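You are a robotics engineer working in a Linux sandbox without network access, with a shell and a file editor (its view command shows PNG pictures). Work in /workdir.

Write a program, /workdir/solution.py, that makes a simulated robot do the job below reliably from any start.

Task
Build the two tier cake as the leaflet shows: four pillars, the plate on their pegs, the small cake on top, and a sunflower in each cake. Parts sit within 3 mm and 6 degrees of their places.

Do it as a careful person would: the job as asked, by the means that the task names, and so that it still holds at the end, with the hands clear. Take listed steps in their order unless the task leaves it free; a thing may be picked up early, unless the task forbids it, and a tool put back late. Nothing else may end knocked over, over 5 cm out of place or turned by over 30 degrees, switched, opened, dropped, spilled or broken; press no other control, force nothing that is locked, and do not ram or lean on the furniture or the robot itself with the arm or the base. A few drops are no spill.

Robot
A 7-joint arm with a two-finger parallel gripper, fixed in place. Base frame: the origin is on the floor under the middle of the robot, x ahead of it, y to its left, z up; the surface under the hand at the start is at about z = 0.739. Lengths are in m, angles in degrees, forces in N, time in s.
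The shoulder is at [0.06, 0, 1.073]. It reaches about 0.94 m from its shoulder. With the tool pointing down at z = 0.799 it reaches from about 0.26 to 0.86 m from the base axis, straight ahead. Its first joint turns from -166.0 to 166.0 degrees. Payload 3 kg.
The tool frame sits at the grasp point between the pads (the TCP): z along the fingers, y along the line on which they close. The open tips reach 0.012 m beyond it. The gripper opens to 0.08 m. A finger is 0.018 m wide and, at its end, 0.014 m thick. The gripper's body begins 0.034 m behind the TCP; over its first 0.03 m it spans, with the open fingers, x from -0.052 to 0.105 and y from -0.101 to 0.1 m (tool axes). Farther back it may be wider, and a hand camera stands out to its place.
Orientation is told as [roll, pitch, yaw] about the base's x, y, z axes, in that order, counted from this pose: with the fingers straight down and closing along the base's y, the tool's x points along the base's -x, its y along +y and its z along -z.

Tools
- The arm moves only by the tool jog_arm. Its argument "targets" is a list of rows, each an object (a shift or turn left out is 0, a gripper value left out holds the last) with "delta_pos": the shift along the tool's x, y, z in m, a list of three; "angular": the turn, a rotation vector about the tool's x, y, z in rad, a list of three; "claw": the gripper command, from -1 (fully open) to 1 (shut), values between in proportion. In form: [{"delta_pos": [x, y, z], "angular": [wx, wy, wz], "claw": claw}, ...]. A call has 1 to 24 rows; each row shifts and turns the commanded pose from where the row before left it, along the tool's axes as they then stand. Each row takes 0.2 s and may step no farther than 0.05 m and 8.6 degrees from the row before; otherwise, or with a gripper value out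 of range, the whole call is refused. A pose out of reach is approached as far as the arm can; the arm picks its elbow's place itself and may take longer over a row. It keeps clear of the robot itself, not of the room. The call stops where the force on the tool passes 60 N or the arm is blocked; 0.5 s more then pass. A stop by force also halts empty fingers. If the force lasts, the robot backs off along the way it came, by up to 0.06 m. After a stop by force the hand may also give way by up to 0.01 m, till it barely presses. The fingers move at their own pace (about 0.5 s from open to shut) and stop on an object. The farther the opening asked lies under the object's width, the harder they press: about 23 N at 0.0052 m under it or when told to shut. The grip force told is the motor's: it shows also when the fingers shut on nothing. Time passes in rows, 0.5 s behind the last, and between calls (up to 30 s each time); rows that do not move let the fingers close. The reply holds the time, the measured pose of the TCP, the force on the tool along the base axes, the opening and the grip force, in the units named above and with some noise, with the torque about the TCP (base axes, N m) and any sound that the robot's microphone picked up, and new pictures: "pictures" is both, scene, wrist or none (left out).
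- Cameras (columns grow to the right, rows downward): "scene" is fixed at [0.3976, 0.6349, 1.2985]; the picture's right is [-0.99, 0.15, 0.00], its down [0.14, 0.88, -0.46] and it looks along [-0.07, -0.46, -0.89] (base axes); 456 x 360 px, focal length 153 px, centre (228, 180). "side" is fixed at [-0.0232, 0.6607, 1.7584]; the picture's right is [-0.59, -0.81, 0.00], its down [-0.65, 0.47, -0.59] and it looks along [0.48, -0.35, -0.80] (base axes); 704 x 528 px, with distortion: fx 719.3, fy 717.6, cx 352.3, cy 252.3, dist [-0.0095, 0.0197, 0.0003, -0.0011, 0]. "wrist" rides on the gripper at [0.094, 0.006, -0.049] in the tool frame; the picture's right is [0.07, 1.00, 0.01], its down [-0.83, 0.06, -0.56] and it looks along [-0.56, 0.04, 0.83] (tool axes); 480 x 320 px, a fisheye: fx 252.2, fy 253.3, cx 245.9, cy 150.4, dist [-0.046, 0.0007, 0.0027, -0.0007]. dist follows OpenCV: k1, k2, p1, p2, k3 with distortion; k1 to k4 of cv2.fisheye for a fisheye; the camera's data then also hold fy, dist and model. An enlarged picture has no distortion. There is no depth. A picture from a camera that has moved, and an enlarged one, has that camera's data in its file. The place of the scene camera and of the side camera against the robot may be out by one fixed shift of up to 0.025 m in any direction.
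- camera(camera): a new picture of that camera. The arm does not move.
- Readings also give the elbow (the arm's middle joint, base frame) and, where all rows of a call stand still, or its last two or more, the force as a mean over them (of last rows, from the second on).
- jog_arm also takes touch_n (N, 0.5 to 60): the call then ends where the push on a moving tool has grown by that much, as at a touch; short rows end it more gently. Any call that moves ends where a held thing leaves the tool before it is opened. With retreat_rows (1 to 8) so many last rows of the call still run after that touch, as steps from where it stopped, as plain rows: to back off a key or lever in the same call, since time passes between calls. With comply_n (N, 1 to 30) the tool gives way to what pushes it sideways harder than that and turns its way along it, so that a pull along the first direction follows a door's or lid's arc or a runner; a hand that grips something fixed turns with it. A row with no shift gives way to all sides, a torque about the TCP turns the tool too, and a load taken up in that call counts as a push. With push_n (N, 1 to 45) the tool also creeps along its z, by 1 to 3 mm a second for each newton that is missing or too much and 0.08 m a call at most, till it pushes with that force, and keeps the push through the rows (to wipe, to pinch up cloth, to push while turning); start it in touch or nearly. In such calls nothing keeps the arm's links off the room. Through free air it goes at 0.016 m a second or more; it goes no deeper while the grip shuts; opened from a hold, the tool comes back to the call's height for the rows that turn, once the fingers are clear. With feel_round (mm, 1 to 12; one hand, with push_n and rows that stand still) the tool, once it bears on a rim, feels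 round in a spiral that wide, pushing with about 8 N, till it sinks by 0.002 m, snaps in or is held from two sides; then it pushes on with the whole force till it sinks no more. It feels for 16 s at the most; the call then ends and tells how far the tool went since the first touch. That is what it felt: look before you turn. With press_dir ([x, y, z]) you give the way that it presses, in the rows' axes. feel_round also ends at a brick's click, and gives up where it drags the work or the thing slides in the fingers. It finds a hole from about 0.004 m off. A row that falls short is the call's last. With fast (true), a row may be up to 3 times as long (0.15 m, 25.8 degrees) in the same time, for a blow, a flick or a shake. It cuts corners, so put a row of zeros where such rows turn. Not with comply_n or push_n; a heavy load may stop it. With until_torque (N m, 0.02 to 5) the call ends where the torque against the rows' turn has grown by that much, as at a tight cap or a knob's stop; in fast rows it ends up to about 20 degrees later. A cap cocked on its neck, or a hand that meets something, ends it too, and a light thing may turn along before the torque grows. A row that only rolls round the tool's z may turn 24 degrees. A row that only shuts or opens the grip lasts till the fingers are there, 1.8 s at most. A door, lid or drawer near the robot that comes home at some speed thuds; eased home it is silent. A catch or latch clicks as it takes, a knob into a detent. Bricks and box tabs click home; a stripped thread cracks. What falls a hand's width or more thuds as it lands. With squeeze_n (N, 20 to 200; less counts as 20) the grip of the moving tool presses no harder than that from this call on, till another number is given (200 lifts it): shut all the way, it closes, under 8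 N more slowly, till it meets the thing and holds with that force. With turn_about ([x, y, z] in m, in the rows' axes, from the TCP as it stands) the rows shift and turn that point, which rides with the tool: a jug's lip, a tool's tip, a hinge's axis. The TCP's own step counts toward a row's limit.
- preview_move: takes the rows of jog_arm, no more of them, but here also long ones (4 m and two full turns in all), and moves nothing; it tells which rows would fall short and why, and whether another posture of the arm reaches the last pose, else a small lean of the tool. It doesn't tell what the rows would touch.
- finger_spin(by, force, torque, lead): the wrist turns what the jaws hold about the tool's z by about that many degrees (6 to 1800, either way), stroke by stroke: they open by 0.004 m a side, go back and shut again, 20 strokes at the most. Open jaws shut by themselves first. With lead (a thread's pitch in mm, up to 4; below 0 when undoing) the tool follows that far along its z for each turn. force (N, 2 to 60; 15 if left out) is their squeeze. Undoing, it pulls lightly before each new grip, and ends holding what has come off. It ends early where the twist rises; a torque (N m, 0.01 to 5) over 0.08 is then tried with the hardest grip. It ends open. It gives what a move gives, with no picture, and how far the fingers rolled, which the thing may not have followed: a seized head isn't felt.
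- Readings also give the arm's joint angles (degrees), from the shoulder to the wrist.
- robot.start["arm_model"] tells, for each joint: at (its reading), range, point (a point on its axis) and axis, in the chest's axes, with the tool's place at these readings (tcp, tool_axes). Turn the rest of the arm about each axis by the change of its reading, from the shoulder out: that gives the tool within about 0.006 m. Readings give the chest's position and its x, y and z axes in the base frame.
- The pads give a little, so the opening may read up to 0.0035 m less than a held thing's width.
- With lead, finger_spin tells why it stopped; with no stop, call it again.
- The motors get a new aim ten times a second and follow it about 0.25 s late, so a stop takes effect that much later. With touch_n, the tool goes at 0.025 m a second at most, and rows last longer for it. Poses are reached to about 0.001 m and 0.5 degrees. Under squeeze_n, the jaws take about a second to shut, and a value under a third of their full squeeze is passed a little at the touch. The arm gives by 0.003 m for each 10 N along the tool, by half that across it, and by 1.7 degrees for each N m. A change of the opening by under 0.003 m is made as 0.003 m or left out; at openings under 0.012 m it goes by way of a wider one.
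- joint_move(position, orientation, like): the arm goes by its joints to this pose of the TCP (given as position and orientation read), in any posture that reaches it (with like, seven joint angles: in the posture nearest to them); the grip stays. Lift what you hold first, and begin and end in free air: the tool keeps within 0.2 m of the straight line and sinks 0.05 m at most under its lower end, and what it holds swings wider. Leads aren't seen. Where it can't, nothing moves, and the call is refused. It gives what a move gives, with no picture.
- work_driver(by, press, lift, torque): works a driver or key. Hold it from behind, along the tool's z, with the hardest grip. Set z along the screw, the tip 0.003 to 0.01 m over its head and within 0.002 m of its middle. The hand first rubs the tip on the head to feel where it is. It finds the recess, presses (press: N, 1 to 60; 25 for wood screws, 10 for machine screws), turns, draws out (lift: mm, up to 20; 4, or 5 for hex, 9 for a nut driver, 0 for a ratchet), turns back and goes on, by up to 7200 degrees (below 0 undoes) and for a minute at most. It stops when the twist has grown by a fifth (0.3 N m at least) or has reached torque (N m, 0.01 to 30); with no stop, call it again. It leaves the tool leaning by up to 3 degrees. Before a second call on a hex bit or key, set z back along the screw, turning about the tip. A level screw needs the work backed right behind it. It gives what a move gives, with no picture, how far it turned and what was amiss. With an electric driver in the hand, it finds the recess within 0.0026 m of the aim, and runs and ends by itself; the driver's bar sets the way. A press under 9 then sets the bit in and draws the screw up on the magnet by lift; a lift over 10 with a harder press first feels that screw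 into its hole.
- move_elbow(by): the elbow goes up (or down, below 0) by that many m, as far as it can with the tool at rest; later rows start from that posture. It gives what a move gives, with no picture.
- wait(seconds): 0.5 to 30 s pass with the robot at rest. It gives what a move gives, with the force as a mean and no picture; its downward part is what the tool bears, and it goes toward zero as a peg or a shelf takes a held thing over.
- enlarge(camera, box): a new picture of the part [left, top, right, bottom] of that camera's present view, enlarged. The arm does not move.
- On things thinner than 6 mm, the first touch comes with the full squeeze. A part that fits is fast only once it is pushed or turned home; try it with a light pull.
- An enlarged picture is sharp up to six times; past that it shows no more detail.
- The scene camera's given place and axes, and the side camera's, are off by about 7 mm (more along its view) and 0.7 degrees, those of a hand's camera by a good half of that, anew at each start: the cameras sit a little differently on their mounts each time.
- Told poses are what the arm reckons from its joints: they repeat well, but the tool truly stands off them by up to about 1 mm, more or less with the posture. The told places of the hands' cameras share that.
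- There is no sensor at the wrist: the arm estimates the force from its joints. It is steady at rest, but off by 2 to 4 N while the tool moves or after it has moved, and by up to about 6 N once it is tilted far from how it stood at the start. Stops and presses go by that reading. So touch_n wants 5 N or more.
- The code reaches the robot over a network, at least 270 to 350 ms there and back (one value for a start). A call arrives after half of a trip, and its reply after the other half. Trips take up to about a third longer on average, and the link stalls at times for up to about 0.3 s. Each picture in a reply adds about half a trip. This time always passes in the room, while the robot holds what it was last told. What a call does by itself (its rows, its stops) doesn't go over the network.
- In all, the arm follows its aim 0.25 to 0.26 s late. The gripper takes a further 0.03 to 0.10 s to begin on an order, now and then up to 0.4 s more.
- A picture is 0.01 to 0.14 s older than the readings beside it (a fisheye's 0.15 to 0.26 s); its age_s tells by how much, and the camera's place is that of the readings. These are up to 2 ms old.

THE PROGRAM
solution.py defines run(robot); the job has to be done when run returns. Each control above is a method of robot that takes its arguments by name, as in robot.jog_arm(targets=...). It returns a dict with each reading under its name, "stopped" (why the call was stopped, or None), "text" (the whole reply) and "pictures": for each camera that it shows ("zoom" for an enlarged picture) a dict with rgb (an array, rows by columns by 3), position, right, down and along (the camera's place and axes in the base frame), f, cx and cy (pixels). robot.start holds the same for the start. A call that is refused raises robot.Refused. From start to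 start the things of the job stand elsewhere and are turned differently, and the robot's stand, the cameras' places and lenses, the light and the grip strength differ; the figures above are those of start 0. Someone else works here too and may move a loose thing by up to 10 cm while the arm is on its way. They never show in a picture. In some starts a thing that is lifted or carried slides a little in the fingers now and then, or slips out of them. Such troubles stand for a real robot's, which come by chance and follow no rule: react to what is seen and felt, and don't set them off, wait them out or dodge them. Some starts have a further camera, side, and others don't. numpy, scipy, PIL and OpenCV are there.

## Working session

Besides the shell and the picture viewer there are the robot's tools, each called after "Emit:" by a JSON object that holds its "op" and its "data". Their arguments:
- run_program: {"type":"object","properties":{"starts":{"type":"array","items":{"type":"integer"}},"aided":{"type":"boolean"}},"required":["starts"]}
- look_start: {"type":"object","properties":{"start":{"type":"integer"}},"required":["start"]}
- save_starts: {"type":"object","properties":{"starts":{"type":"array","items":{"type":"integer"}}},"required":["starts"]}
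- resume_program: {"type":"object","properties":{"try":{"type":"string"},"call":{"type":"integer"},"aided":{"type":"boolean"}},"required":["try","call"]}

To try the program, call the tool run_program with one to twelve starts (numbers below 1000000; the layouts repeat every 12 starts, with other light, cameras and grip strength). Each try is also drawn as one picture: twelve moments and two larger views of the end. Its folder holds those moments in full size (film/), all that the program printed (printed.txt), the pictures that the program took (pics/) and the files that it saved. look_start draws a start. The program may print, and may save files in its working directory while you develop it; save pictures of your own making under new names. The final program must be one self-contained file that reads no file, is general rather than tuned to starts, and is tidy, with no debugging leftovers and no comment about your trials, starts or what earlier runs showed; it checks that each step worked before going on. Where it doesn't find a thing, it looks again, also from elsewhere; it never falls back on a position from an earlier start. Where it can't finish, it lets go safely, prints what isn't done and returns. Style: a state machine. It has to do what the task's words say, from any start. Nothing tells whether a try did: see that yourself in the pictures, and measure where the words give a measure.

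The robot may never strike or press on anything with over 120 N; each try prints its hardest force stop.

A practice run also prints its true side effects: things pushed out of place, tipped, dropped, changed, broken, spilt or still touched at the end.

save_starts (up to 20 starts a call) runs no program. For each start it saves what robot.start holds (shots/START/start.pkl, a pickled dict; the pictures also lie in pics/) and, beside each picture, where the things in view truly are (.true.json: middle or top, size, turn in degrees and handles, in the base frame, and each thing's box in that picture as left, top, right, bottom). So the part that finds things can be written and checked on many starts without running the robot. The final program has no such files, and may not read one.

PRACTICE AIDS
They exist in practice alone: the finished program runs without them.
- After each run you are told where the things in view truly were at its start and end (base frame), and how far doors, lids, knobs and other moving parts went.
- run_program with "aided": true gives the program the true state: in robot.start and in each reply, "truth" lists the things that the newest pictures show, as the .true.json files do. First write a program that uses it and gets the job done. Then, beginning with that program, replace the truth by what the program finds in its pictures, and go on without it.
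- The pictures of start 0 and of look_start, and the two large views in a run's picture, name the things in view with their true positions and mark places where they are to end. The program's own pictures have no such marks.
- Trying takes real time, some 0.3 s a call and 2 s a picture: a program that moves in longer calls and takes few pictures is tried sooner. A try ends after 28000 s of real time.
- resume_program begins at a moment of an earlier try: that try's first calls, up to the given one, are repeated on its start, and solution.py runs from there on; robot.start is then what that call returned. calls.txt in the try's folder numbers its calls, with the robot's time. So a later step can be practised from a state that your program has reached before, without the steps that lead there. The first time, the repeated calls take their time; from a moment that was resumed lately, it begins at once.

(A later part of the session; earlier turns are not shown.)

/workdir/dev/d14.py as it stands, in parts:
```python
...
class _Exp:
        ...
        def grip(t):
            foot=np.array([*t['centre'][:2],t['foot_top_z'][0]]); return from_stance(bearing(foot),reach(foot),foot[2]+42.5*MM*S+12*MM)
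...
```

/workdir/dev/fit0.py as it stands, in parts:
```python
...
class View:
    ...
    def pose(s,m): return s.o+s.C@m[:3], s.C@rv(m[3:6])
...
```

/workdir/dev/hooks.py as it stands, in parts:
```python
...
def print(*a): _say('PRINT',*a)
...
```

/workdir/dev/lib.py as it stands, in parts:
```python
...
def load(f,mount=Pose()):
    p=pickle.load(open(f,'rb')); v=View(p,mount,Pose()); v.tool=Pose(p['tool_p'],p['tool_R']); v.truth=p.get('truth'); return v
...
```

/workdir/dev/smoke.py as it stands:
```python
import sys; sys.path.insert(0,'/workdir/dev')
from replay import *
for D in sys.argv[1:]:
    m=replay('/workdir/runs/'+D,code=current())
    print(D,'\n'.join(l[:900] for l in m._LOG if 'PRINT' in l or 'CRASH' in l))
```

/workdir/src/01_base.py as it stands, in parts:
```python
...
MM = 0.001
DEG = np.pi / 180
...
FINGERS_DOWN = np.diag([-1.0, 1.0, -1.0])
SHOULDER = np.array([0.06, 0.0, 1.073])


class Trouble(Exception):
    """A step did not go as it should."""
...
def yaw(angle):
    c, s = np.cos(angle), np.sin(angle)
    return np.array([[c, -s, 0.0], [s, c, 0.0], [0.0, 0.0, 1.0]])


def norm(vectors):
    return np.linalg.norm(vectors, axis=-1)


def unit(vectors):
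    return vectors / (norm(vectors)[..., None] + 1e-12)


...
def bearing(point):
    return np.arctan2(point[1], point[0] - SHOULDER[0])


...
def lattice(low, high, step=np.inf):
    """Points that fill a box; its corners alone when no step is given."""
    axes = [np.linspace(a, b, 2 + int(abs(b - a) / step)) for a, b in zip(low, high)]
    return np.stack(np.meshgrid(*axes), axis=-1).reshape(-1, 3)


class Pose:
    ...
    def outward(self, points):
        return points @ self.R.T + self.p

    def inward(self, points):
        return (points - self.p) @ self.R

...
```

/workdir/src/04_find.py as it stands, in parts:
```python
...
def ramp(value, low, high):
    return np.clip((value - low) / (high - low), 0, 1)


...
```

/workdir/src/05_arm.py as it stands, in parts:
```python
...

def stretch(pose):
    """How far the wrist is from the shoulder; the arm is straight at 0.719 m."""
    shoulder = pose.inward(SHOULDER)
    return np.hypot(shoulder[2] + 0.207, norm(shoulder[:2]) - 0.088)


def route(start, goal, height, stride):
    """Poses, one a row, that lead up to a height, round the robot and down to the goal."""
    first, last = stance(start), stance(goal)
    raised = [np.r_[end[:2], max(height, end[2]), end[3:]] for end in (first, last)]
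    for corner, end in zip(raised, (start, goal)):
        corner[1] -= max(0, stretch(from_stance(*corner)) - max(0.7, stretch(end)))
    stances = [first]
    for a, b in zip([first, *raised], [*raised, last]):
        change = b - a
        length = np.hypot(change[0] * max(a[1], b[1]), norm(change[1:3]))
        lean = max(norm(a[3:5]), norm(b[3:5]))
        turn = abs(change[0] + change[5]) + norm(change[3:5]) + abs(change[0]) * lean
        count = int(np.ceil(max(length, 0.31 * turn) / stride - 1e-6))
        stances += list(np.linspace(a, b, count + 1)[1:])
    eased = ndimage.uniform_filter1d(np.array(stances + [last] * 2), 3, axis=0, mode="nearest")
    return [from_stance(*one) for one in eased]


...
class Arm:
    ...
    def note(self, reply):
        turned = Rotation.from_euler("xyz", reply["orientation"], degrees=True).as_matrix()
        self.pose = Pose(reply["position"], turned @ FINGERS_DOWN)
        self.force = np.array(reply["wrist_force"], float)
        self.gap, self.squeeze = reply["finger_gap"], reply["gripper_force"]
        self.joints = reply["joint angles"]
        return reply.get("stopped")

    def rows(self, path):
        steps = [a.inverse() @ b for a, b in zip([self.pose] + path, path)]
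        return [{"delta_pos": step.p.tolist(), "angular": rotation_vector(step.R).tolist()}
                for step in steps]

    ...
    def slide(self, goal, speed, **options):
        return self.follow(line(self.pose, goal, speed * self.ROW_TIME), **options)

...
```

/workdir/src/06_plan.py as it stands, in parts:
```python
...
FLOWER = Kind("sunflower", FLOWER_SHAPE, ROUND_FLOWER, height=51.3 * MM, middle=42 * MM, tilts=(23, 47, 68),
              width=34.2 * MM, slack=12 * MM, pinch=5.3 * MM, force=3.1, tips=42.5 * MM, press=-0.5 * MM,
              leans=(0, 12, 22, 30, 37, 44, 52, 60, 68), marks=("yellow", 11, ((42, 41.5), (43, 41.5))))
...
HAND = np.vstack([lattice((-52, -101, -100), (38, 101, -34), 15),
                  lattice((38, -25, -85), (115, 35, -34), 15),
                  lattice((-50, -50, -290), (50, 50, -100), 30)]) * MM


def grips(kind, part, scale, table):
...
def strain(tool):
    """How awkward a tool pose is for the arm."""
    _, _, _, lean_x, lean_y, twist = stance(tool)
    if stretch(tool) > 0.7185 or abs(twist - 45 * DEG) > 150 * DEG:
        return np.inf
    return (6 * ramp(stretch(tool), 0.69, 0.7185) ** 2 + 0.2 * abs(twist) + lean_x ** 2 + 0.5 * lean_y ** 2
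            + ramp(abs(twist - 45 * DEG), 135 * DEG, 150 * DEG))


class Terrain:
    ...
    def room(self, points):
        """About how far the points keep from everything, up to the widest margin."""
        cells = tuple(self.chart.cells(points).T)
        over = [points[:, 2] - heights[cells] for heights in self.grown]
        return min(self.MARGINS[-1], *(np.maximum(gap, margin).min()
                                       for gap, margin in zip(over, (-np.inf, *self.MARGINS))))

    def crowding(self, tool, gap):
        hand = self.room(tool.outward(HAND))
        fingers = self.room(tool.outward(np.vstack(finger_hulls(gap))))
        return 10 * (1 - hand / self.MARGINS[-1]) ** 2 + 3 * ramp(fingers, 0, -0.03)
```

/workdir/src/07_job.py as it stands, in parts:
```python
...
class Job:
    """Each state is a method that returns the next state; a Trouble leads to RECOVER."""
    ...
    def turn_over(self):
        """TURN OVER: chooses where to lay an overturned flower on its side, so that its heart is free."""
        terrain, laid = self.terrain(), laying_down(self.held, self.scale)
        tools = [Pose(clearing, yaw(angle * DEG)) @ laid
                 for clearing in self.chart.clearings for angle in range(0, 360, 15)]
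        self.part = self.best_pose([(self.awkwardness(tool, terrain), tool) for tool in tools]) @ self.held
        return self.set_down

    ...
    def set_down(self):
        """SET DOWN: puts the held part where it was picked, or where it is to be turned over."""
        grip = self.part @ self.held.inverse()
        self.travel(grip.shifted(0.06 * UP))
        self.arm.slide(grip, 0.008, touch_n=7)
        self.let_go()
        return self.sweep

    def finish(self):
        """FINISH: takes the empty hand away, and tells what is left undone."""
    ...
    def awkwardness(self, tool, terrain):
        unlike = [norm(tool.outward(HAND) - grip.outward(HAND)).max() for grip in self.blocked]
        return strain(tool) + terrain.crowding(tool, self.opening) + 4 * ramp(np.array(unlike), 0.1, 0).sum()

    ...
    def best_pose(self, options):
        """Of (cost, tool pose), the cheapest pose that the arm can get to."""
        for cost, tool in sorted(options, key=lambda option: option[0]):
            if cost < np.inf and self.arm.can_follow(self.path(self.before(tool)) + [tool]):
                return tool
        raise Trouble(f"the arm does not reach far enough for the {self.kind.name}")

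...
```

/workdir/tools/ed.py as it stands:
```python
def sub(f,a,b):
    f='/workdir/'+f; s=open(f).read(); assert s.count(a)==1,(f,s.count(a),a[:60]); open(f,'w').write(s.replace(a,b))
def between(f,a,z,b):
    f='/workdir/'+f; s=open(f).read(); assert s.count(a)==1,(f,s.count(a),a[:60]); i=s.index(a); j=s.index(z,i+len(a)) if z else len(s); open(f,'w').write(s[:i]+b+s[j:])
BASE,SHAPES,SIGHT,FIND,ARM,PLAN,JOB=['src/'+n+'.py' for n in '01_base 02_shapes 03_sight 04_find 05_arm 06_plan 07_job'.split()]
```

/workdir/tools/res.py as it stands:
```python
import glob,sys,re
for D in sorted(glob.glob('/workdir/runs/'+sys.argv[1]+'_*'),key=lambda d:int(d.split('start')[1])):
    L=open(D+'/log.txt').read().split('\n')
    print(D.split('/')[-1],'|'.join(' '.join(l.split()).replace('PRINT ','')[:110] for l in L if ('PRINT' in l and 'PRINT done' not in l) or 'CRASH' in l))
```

```bash
cd /workdir && cat > /tmp/e.py <<'E'
exec(open('/workdir/tools/ed.py').read())
between(ARM,"def stretch(pose):","def route(",'''def wrist(tool):
    """Where the forearm ends."""
    return tool.outward(np.r_[0.088 * unit(tool.inward(SHOULDER)[:2]), -0.207])


def stretch(tool):
    """How far the wrist is from the shoulder; the arm is straight at 0.719 m."""
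    return norm(wrist(tool) - SHOULDER)


def back_bend(tool):
    """How far the hand is bent up from the forearm; past 35 degrees the elbow has to swing aside."""
    length = stretch(tool)
    slope = (np.arcsin((wrist(tool) - SHOULDER)[2] / length) - 12 * DEG
             - np.arccos(min(1, (length ** 2 + FOREARM ** 2 - UPPER_ARM ** 2) / (2 * FOREARM * length))))
    return np.arcsin(tool.axis @ yaw(bearing(wrist(tool))) @ (-np.sin(slope), 0, np.cos(slope)))


''')
sub(BASE,"SHOULDER = np.array([0.06, 0.0, 1.073])\n","SHOULDER = np.array([0.06, 0.0, 1.073])\nUPPER_ARM, FOREARM = 0.327, 0.393\n")
sub(PLAN,"            + ramp(abs(twist - 45 * DEG), 135 * DEG, 150 * DEG))","            + ramp(abs(twist - 45 * DEG), 135 * DEG, 150 * DEG) + 12 * ramp(back_bend(tool), 0, 35 * DEG) ** 2)")
sub(PLAN,"        hand = self.room(tool.outward(HAND))\n","        hand = self.room(np.vstack([tool.outward(HAND), wrist(tool) + WRIST]))\n")
sub(PLAN,"30)]) * MM\n","30)]) * MM\nWRIST = 0.06 * unit(lattice((-1, -1, -1), (1, 1, 1), 1.5))\n")
sub(PLAN,"tips=42.5 * MM","tips=43.1 * MM")
sub(JOB,'''        self.arm.slide(grip, 0.008, touch_n=7)
''','''        self.arm.slide(grip, 0.008, touch_n=7)
        if norm(self.arm.pose.p - grip.p) > 0.025:
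            self.blocked.append(grip)
            raise Trouble(f"there is no room to set the {self.kind.name} down")
''')
E
python /tmp/e.py; cat > dev/e30.py <<'E'
exec(open('/workdir/dev/lib.py').read())
err=[]
for D in sorted(glob.glob('/workdir/runs/0*/tape.pkl')):
    if D.split('/')[-2][:3] not in('032','037','040','044'): continue
    T=pickle.load(open(D,'rb')); rows=[]
    for n,k,r in T:
        if n=='wait':
            a=Arm.__new__(Arm); a.note(r); b=back_bend(a.pose)/DEG; j=r['joint angles']
            if abs(j[2])<10 and abs(j[4])<15: err.append(b+j[5])
            rows.append((round(b),round((wrist(a.pose)[2]-.739)*1e3),round(r['clock']),round(180-a.pose.tilt/DEG),[round(x) for x in j]))
    m=max(rows); e=max(rows,key=lambda r:abs(r[4][2]))
    if m[0]>-25 or abs(e[4][2])>40: print(D.split('/')[-2],m,e if abs(e[4][2])>40 else '')
print(np.percentile(err,[0,5,50,95,100]))
E
python dev/e30.py
```

```text
032_start60 (-11, 265, 654, 15, [-28, 9, 0, 158, 49, 20, -49]) 
032_start61 (-12, 266, 615, 14, [20, 12, 8, 153, -49, 21, 43]) 
032_start62 (-12, 256, 644, 14, [-1, 15, 6, 150, -49, 21, 42]) 
032_start63 (-10, 312, 209, 12, [22, 8, -4, 150, 0, 10, 4]) 
032_start64 (-6, 373, 873, 28, [64, 1, -2, 144, 29, 8, -36]) 
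032_start65 (-12, 261, 1074, 15, [-32, 12, 2, 154, -49, 21, 47]) 
032_start66 (-10, 259, 610, 15, [-24, 11, 9, 157, -54, 20, 51]) 
032_start67 (-4, 213, 684, 44, [-23, 65, 19, 65, -60, 13, -133]) 
032_start68 (-24, 307, 246, 0, [44, 12, 15, 144, -8, 24, 6]) 
032_start69 (-21, 261, 731, 15, [-38, 22, -3, 137, 37, 27, -38]) 
032_start70 (-7, 216, 697, 44, [38, 64, 9, 63, -56, 16, -124]) 
037_start61 (20, 334, 713, 45, [62, 1, 13, 133, 137, -2, -138]) 
037_start69 (-20, 260, 636, 15, [-38, 22, -3, 137, 37, 27, -38]) 
037_start72 (-7, 261, 613, 15, [-18, 9, -2, 159, -57, 17, 47]) 
037_start73 (-13, 269, 633, 15, [23, 11, 5, 153, -48, 21, 42]) (-59, 524, 1417, 0, [21, 0, 47, 121, 0, 59, 0])
037_start74 (-12, 257, 608, 15, [-1, 15, 6, 149, -49, 22, 42]) 
037_start75 (-10, 310, 209, 12, [28, 8, -9, 150, 2, 10, 2]) 
037_start76 (-17, 254, 613, 15, [17, 21, 5, 140, -42, 25, 35]) 
037_start77 (-13, 262, 659, 15, [-33, 12, 3, 154, -47, 21, 45]) 
037_start78 (-9, 259, 612, 15, [-13, 10, -2, 158, -53, 19, 51]) 
037_start79 (-16, 238, 698, 37, [-19, 65, 17, 62, -39, 21, -151]) 
037_start80 (-24, 307, 245, 0, [45, 13, 14, 144, -8, 24, 6]) 
037_start82 (-6, 214, 1010, 44, [35, 65, 12, 63, -56, 15, -129]) 
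040_start69 (41, 148, 430, 41, [31, 29, 0, 128, -152, 19, 31]) 
040_start73 (23, 326, 790, 46, [65, 1, 9, 133, 143, 0, -145]) 
040_start74 (-12, 256, 915, 15, [2, 15, 2, 150, -48, 20, 41]) 
040_start76 (-29, 293, 235, 0, [87, 24, 2, 126, -2, 29, 1]) (-57, 511, 1171, 0, [26, 0, 58, 123, 0, 57, 0])
040_start78 (-10, 260, 627, 15, [-12, 10, -2, 158, -52, 18, 50]) 
040_start80 (-24, 307, 250, 0, [56, 12, 4, 144, -2, 24, 1]) 
040_start81 (-21, 261, 776, 14, [-35, 22, 4, 136, -36, 27, 38]) 
040_start83 (-22, 253, 723, 15, [-2, 33, 4, 117, 26, 26, 5]) 
040_start84 (-11, 265, 617, 15, [-26, 9, -1, 158, 50, 20, -50]) 
040_start85 (16, 341, 1072, 42, [74, 2, 4, 135, 122, -4, -120]) 
040_start86 (-11, 393, 888, 29, [74, -11, -17, 153, 40, 17, -68]) 
040_start87 (-10, 311, 207, 12, [23, 8, -5, 150, -2, 10, 6]) 
044_start69 (50, 131, 350, 62, [-12, 79, 68, 115, -163, 36, 93]) (50, 131, 350, 62, [-12, 79, 68, 115, -163, 36, 93])
[-0.21 -0.14 -0.03  0.43 70.04]
```

```bash
cd /workdir && cat > dev/d16.py <<'E'

_v=Job.verify
def _verify(s):
    r=_v(s); raise StopIteration
_verify.__name__='verify'; Job.verify=_verify
_sw=Job.sweep
def _sweep(s):
    r=_sw(s)
    for e in s.robot.tape[::-1]:
        L=[t for t in e[2].get('truth') or [] if t['name'].startswith('sunfl') and t['tilt']>20]
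        if L: s.spots[FLOWER].sort(key=lambda p:norm((p.p-L[0]['centre'])[:2])); break
    return r
_sweep.__name__='sweep'; Job.sweep=_sweep
E
./mk dev/d16.py; for r in 042_start69 042_start82 043_start60 043_start73; do tail -1 runs/$r/calls.txt; done
```

```text
31 63.8 s wait
35 94.5 s wait
18 33.0 s wait
76 235.2 s wait
```

Emit:
{"op": "resume_program", "data": {"try": "043_start60", "call": 16, "aided": true}}

```text
start 60: the program ran to its end; ended at 565 s after 281 calls; force stops 0; side effects: none; picture: runs/046_start60/film.png
truly, at the start (base frame, m): large lemon ring cake middle [0.454, 0.202, 0.789], turned -96.0 degrees; white cake pillar middle [0.306, 0.417, 0.796], turned 109.0 degrees; white cake pillar middle [0.358, 0.433, 0.796], turned -37.0 degrees; white cake pillar middle [0.41, 0.448, 0.796], turned -4.0 degrees; white cake pillar middle [0.462, 0.464, 0.796], turned 155.0 degrees; sunflower pick middle [0.585, 0.542, 0.766], turned 171.0 degrees; white separator plate middle [0.575, -0.087, 0.759], turned -82.0 degrees; red velvet top tier middle [0.386, -0.138, 0.797], turned 104.0 degrees; sunflower pick middle [0.571, 0.72, 0.766], turned -130.0 degrees; pillar block middle [0.384, 0.441, 0.759], turned -73.0 degrees; flower block middle [0.447, 0.612, 0.759], turned -89.0 degrees
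truly, at the end (base frame, m): large lemon ring cake middle [0.454, 0.202, 0.789], turned -96.0 degrees; white cake pillar middle [0.306, 0.417, 0.796], turned 109.0 degrees; white cake pillar middle [0.358, 0.433, 0.796], turned -37.0 degrees; white cake pillar middle [0.41, 0.448, 0.796], turned -4.0 degrees; white cake pillar middle [0.462, 0.464, 0.796], turned 155.0 degrees; sunflower pick middle [0.453, 0.203, 0.83], turned 72.0 degrees; white separator plate middle [0.575, -0.087, 0.759], turned -82.0 degrees; red velvet top tier middle [0.386, -0.138, 0.797], turned 104.0 degrees; sunflower pick middle [0.571, 0.72, 0.766], turned -130.0 degrees; round riser middle [0.375, -0.129, 0.754], turned -88.0 degrees; pillar block middle [0.384, 0.441, 0.759], turned -73.0 degrees; leaflet middle [0.791, -0.055, 0.864], turned -86.0 degrees
```

```bash
cd /workdir && grep -E 'true sunflower|PRINT|STATE|SPOTS sun|CRASH|leant|preview' runs/046_*/log.txt | cut -c1-170 | head -60
```

```text
   0.0 STATE survey sunflower in the large cake call 1
  55.5 STATE calibrate sunflower in the large cake call 15
 103.9 STATE sweep sunflower in the large cake call 42
 162.6   SPOTS sunflower [[636, 588, 724], [570, 720, 738], [354, 159, 756], [390, 108, 756], [498, 156, 791]]
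 162.6 STATE find sunflower in the large cake call 81
 184.2 STATE pick sunflower in the large cake call 87
 209.8     true sunflower pick [0.651, 0.603, 0.815] yaw 53.0 tilt 180 [0.788, 0.842]
 209.8 STATE turn_over sunflower in the large cake call 98
 209.8 STATE set_down sunflower in the large cake call 99
 216.2     true sunflower pick [0.716, 0.455, 1.077] yaw 40.0 tilt 166 [1.036, 1.118]
 219.6     true sunflower pick [0.721, 0.354, 0.766] yaw 73.0 tilt 180 [0.739, 0.793]
 222.3 PRINT set_down: the arm was stopped: stopped in row 13: the held thing left the tool; the commanded pose is now the measured one
 222.3 STATE recover sunflower in the large cake call 103
 228.1 STATE sweep sunflower in the large cake call 107
 300.8   SPOTS sunflower [[736, 284, 1055], [705, 345, 724], [498, 156, 791], [390, 108, 756], [351, 159, 756], [570, 720, 738]]
 300.8 STATE find sunflower in the large cake call 155
 326.3 STATE pick sunflower in the large cake call 162
 355.8     true sunflower pick [0.72, 0.355, 0.816] yaw 73.0 tilt 180 [0.789, 0.843]
 355.8 STATE turn_over sunflower in the large cake call 174
 355.8 STATE set_down sunflower in the large cake call 175
 362.1     true sunflower pick [0.713, 0.056, 0.952] yaw 80.0 tilt 135 [0.894, 1.011]
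 367.8     true sunflower pick [0.53, -0.255, 0.965] yaw 73.0 tilt 82 [0.906, 1.025]
 371.3     true sunflower pick [0.476, -0.297, 0.843] yaw 65.0 tilt 75 [0.778, 0.908]
 377.0     true sunflower pick [0.477, -0.297, 0.804] yaw 64.0 tilt 75 [0.739, 0.869]
 380.7     true sunflower pick [0.477, -0.297, 0.781] yaw 64.0 tilt 75 [0.716, 0.847]
 382.4     true sunflower pick [0.482, -0.299, 0.771] yaw 58.0 tilt 65 [0.705, 0.837]
 386.4     true sunflower pick [0.49, -0.301, 0.759] yaw 49.0 tilt 47 [0.697, 0.822]
 386.4 STATE sweep sunflower in the large cake call 183
 458.8   SPOTS sunflower [[451, -290, 788], [477, -291, 738], [390, 108, 756], [498, 156, 791], [351, 159, 756], [570, 720, 738]]
 458.8 STATE find sunflower in the large cake call 231
 484.7 STATE pick sunflower in the large cake call 238
 510.1     true sunflower pick [0.489, -0.301, 0.809] yaw 50.0 tilt 47 [0.747, 0.872]
 510.1 STATE carry sunflower in the large cake call 251
 518.5     true sunflower pick [0.548, -0.002, 0.908] yaw 61.0 tilt 16 [0.865, 0.951]
 521.8     true sunflower pick [0.501, 0.152, 0.906] yaw 72.0 tilt 2 [0.877, 0.935]
 526.0     true sunflower pick [0.453, 0.202, 0.907] yaw 72.0 tilt 2 [0.879, 0.936]
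 529.1 STATE insert sunflower in the large cake call 262
 531.5     true sunflower pick [0.453, 0.202, 0.878] yaw 71.0 tilt 1 [0.851, 0.906]
 535.7     true sunflower pick [0.453, 0.201, 0.868] yaw 72.0 tilt 1 [0.84, 0.895]
 544.7     true sunflower pick [0.453, 0.201, 0.843] yaw 72.0 tilt 1 [0.816, 0.871]
 548.0     true sunflower pick [0.454, 0.201, 0.831] yaw 71.0 tilt 2 [0.802, 0.859]
 549.3 STATE release sunflower in the large cake call 272
 551.8     true sunflower pick [0.453, 0.203, 0.83] yaw 72.0 tilt 0 [0.804, 0.857]
 555.9 STATE verify sunflower in the large cake call 275
 564.0 PRINT done: sunflower in the large cake
```

```bash
cd /workdir && cat > /tmp/e.py <<'E'
exec(open('/workdir/tools/ed.py').read())
sub(JOB,"        self.part = self.best_pose([(self.awkwardness(tool, terrain), tool) for tool in tools]) @ self.held\n",
'''        options = [(self.awkwardness(tool, terrain) + 2 * norm(tool.p - self.part.p), tool) for tool in tools]
        self.part = self.best_pose(options) @ self.held
''')
E
python /tmp/e.py; ./mk dev/d16.py; grep '#' runs/043_start73/log.txt | cut -c1-140 | sed -n 14,20p
```

```text
  34.4  #16 wait 0 {'seconds': 0.5} [-0.0813, 0.7856, 0.8491] [-0.4, 0.2, 100.2] F [-1.4, 0.2, 0.3] gap 0.0 33.6   j87,29
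  40.0  #17 jog_ 24  [0.2026, 0.6104, 0.9696] [0.1, 0.1, 88.5] F [0.3, 0.7, 1.9] gap 0.0 34.0   j43,36
  43.0  #18 jog_ 10  [0.2852, 0.5017, 0.9702] [-0.1, 0.3, 83.1] F [-1.0, 0.9, -0.1] gap 0.0 33.6   j30,36
  44.5  #19 wait 0 {'seconds': 0.5} [0.2853, 0.5016, 0.9701] [-0.1, 0.3, 83.1] F [-1.1, 0.9, -0.1] gap 0.0 34.4   j30,36
  50.1  #20 jog_ 24  [-0.0393, 0.7661, 0.9712] [-0.1, 0.0, 98.5] F [-1.4, -0.1, 1.2] gap 0.0 34.3   j79,33
  53.0  #21 jog_ 10  [-0.0804, 0.7881, 0.8513] [0.1, -0.1, 99.9] F [-1.8, -0.3, 2.2] gap 0.0 34.2   j88,29
  54.4  #22 wait 0 {'seconds': 0.5} [-0.0803, 0.7881, 0.8514] [0.1, -0.1, 99.9] F [-1.8, -0.2, 2.2] gap 0.0 33.7   j88,29
```

Emit:
{"op": "resume_program", "data": {"try": "042_start82", "call": 35, "aided": true}}

```text
start 82: the program ran to its end; ended at 485 s after 197 calls; force stops 0; side effects: none; picture: runs/047_start82/film.png
truly, at the start (base frame, m): large lemon ring cake middle [0.577, 0.217, 0.786], turned -110.0 degrees; white cake pillar middle [0.467, 0.437, 0.793], turned 42.0 degrees; white cake pillar middle [0.52, 0.439, 0.793], turned 103.0 degrees; white cake pillar middle [0.573, 0.441, 0.793], turned 85.0 degrees; white cake pillar middle [0.627, 0.443, 0.793], turned -151.0 degrees; sunflower pick middle [0.481, 0.674, 0.764], turned 177.0 degrees; white separator plate middle [0.608, -0.085, 0.757], turned 100.0 degrees; red velvet top tier middle [0.42, -0.134, 0.794], turned 103.0 degrees; sunflower pick middle [0.692, 0.633, 0.764], turned 162.0 degrees; flower block middle [0.519, 0.571, 0.757], turned -59.0 degrees; pillar block middle [0.547, 0.44, 0.757], turned -88.0 degrees
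truly, at the end (base frame, m): large lemon ring cake middle [0.577, 0.218, 0.786], turned -110.0 degrees; white cake pillar middle [0.467, 0.437, 0.793], turned 42.0 degrees; white cake pillar middle [0.52, 0.439, 0.793], turned 103.0 degrees; white cake pillar middle [0.573, 0.441, 0.793], turned 78.0 degrees; white cake pillar middle [0.627, 0.443, 0.793], turned -151.0 degrees; sunflower pick middle [0.578, 0.218, 0.827], turned -75.0 degrees; white separator plate middle [0.608, -0.085, 0.757], turned 100.0 degrees; red velvet top tier middle [0.42, -0.134, 0.794], turned 103.0 degrees; sunflower pick middle [0.692, 0.633, 0.764], turned 162.0 degrees; leaflet middle [0.857, 0.008, 0.874], turned -93.0 degrees; pillar block middle [0.547, 0.44, 0.757], turned -88.0 degrees
```

Emit:
{"op": "resume_program", "data": {"try": "042_start69", "call": 31, "aided": true}}

```text
start 69: the program ran to its end; ended at 430 s after 195 calls; force stops 0; side effects: none; picture: runs/048_start69/film.png
truly, at the start (base frame, m): large lemon ring cake middle [0.595, 0.14, 0.784], turned -98.0 degrees; white cake pillar middle [0.393, 0.366, 0.79], turned -67.0 degrees; white cake pillar middle [0.443, 0.359, 0.79], turned -132.0 degrees; white cake pillar middle [0.494, 0.351, 0.79], turned 30.0 degrees; white cake pillar middle [0.544, 0.344, 0.79], turned -17.0 degrees; sunflower pick middle [0.376, 0.477, 0.762], turned -104.0 degrees; white separator plate middle [0.636, -0.138, 0.755], turned -81.0 degrees; red velvet top tier middle [0.446, -0.283, 0.794], turned -56.0 degrees; sunflower pick middle [0.695, 0.58, 0.762], turned -8.0 degrees; pillar block middle [0.468, 0.355, 0.756], turned -98.0 degrees
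truly, at the end (base frame, m): large lemon ring cake middle [0.595, 0.14, 0.784], turned -98.0 degrees; white cake pillar middle [0.393, 0.366, 0.79], turned -67.0 degrees; white cake pillar middle [0.443, 0.359, 0.79], turned -132.0 degrees; white cake pillar middle [0.493, 0.352, 0.79], turned 38.0 degrees; white cake pillar middle [0.544, 0.344, 0.79], turned -17.0 degrees; sunflower pick middle [0.595, 0.141, 0.823], turned -43.0 degrees; white separator plate middle [0.636, -0.138, 0.755], turned -81.0 degrees; red velvet top tier middle [0.446, -0.283, 0.794], turned -56.0 degrees; sunflower pick middle [0.695, 0.58, 0.762], turned -8.0 degrees; pillar block middle [0.468, 0.355, 0.756], turned -98.0 degrees; flower block middle [0.571, 0.465, 0.756], turned -80.0 degrees; leaflet middle [0.917, 0.003, 0.879], turned -92.0 degrees
```

Emit:
{"op": "resume_program", "data": {"try": "043_start73", "call": 8, "aided": true}}

```text
start 73: the program ran to its end; ended at 396 s after 194 calls; force stops 0; side effects: none; picture: runs/049_start73/film.png
truly, at the start (base frame, m): large lemon ring cake middle [0.258, 0.486, 0.792], turned -120.0 degrees; white cake pillar middle [0.016, 0.559, 0.799], turned 161.0 degrees; white cake pillar middle [0.043, 0.603, 0.799], turned -120.0 degrees; white cake pillar middle [0.071, 0.647, 0.799], turned 130.0 degrees; white cake pillar middle [0.098, 0.691, 0.799], turned 61.0 degrees; sunflower pick middle [-0.081, 0.785, 0.771], turned 35.0 degrees; white separator plate middle [0.593, 0.377, 0.764], turned -36.0 degrees; red velvet top tier middle [0.416, 0.163, 0.801], turned 147.0 degrees; sunflower pick middle [0.218, 0.854, 0.771], turned 47.0 degrees; pillar block middle [0.057, 0.625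, 0.764], turned -32.0 degrees; flower block middle [0.022, 0.752, 0.764], turned -30.0 degrees
truly, at the end (base frame, m): large lemon ring cake middle [0.258, 0.486, 0.792], turned -120.0 degrees; white cake pillar middle [0.016, 0.559, 0.799], turned 161.0 degrees; white cake pillar middle [0.043, 0.603, 0.799], turned -120.0 degrees; white cake pillar middle [0.071, 0.647, 0.799], turned 130.0 degrees; white cake pillar middle [0.098, 0.691, 0.799], turned 61.0 degrees; sunflower pick middle [0.259, 0.486, 0.832], turned 90.0 degrees; white separator plate middle [0.593, 0.377, 0.764], turned -36.0 degrees; red velvet top tier middle [0.416, 0.163, 0.801], turned 147.0 degrees; sunflower pick middle [0.218, 0.854, 0.771], turned 47.0 degrees; round riser middle [0.425, 0.184, 0.76], turned -22.0 degrees; pillar block middle [0.057, 0.625, 0.764], turned -32.0 degrees; leaflet middle [0.706, 0.564, 0.872], turned -44.0 degrees
```

```bash
cd /workdir && for r in 047 048 049; do echo == $r; grep -E 'true sunflower|PRINT|STATE (pick|set|sweep)|CRASH|leant|preview' runs/${r}_*/log.txt | sed -E 's/ +true sunflower pick//; s/ \[[0-9.]+, [0-9.]+\]$//; s/sunflower in the large cake//' | cut -c1-150 | head -24; python tools/res.py $r; grep 'PRINT done' runs/${r}_*/log.txt; done
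```

```text
== 047
 169.3 STATE sweep  call 42
 250.0 STATE pick  call 87
 271.7 [0.535, 0.511, 0.778] yaw -156.0 tilt 144
 275.8 [0.535, 0.511, 0.828] yaw -156.0 tilt 144
 275.8 STATE set_down  call 98
 282.3 [0.485, 0.446, 0.935] yaw 151.0 tilt 117
 289.1 [0.407, 0.344, 0.927] yaw 75.0 tilt 75
 291.2 [0.407, 0.344, 0.846] yaw 75.0 tilt 75
 298.0 [0.407, 0.344, 0.809] yaw 75.0 tilt 75
 301.7 [0.407, 0.344, 0.788] yaw 75.0 tilt 75
 303.4 [0.401, 0.345, 0.769] yaw 75.0 tilt 65
 307.4 [0.391, 0.348, 0.758] yaw 75.0 tilt 47
 307.4 STATE sweep  call 107
 395.5 STATE pick  call 155
 423.8 [0.39, 0.347, 0.808] yaw 76.0 tilt 47
 432.3 [0.433, 0.354, 0.911] yaw 24.0 tilt 53
 438.1 [0.498, 0.337, 0.903] yaw -53.0 tilt 24
 441.8 [0.525, 0.318, 0.901] yaw -78.0 tilt 2
 448.5 [0.576, 0.217, 0.902] yaw -78.0 tilt 2
 452.4 [0.578, 0.217, 0.873] yaw -75.0 tilt 0
 456.8 [0.577, 0.217, 0.862] yaw -75.0 tilt 1
 464.3 [0.577, 0.218, 0.838] yaw -74.0 tilt 2
 467.6 [0.578, 0.218, 0.827] yaw -75.0 tilt 2
 484.3 PRINT done: 
047_start82 
 484.3 PRINT done: sunflower in the large cake
== 048
 136.8 STATE sweep  call 43
 216.2 STATE pick  call 89
 250.6 [0.468, 0.285, 0.822] yaw -163.0 tilt 152
 250.6 STATE set_down  call 102
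 256.9 [0.498, 0.131, 0.903] yaw -164.0 tilt 138
 262.5 [0.471, -0.051, 0.918] yaw -102.0 tilt 80
 265.0 [0.465, -0.065, 0.844] yaw -96.0 tilt 75
 272.5 [0.465, -0.065, 0.807] yaw -96.0 tilt 75
 276.2 [0.465, -0.066, 0.785] yaw -96.0 tilt 75
 277.8 [0.469, -0.066, 0.771] yaw -87.0 tilt 69
 281.8 [0.471, -0.065, 0.756] yaw -60.0 tilt 47
 281.8 STATE sweep  call 111
 357.1 STATE pick  call 155
 381.9 [0.47, -0.065, 0.806] yaw -59.0 tilt 47
 390.1 [0.637, 0.126, 0.901] yaw -41.0 tilt 2
 391.7 [0.644, 0.14, 0.901] yaw -40.0 tilt 1
 395.6 [0.594, 0.14, 0.899] yaw -40.0 tilt 1
 399.3 [0.594, 0.14, 0.869] yaw -43.0 tilt 1
 403.4 [0.594, 0.14, 0.858] yaw -43.0 tilt 1
 410.7 [0.595, 0.141, 0.837] yaw -43.0 tilt 2
 413.7 [0.595, 0.14, 0.826] yaw -43.0 tilt 3
 417.4 [0.595, 0.141, 0.823] yaw -43.0 tilt 0
 429.1 PRINT done: 
048_start69 
 429.1 PRINT done: sunflower in the large cake
== 049
  88.7 STATE sweep  call 40
 167.4 STATE pick  call 84
 194.8 [-0.062, 0.852, 0.821] yaw -135.0 tilt 180
 194.8 STATE set_down  call 96
 201.3 [0.156, 0.751, 0.938] yaw -156.0 tilt 151
 207.0 [0.358, 0.539, 0.947] yaw 152.0 tilt 110
 212.7 [0.43, 0.33, 0.896] yaw 64.0 tilt 75
 214.3 [0.43, 0.331, 0.856] yaw 64.0 tilt 75
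 220.0 [0.431, 0.33, 0.818] yaw 64.0 tilt 75
 223.7 [0.43, 0.33, 0.797] yaw 63.0 tilt 75
 225.2 [0.433, 0.329, 0.78] yaw 55.0 tilt 71
 229.4 [0.442, 0.324, 0.765] yaw 26.0 tilt 47
 229.4 STATE sweep  call 105
 307.5 STATE pick  call 148
 335.6 [0.443, 0.324, 0.814] yaw 26.0 tilt 47
 344.1 [0.375, 0.425, 0.91] yaw 64.0 tilt 21
 348.0 [0.308, 0.486, 0.908] yaw 90.0 tilt 0
 352.2 [0.259, 0.486, 0.908] yaw 90.0 tilt 0
 356.0 [0.258, 0.485, 0.876] yaw 90.0 tilt 0
 360.3 [0.258, 0.486, 0.867] yaw 90.0 tilt 0
 376.4 [0.259, 0.486, 0.843] yaw 90.0 tilt 0
 379.3 [0.259, 0.486, 0.833] yaw 90.0 tilt 1
 395.1 PRINT done: 
049_start73 
 395.1 PRINT done: sunflower in the large cake
```

```bash
cd /workdir && ./mk && python dev/smoke.py 040_start78 | tail -2
```

```text
 759.5 PRINT done: sunflower in the small cake
 762.1 PRINT the cake is built
```

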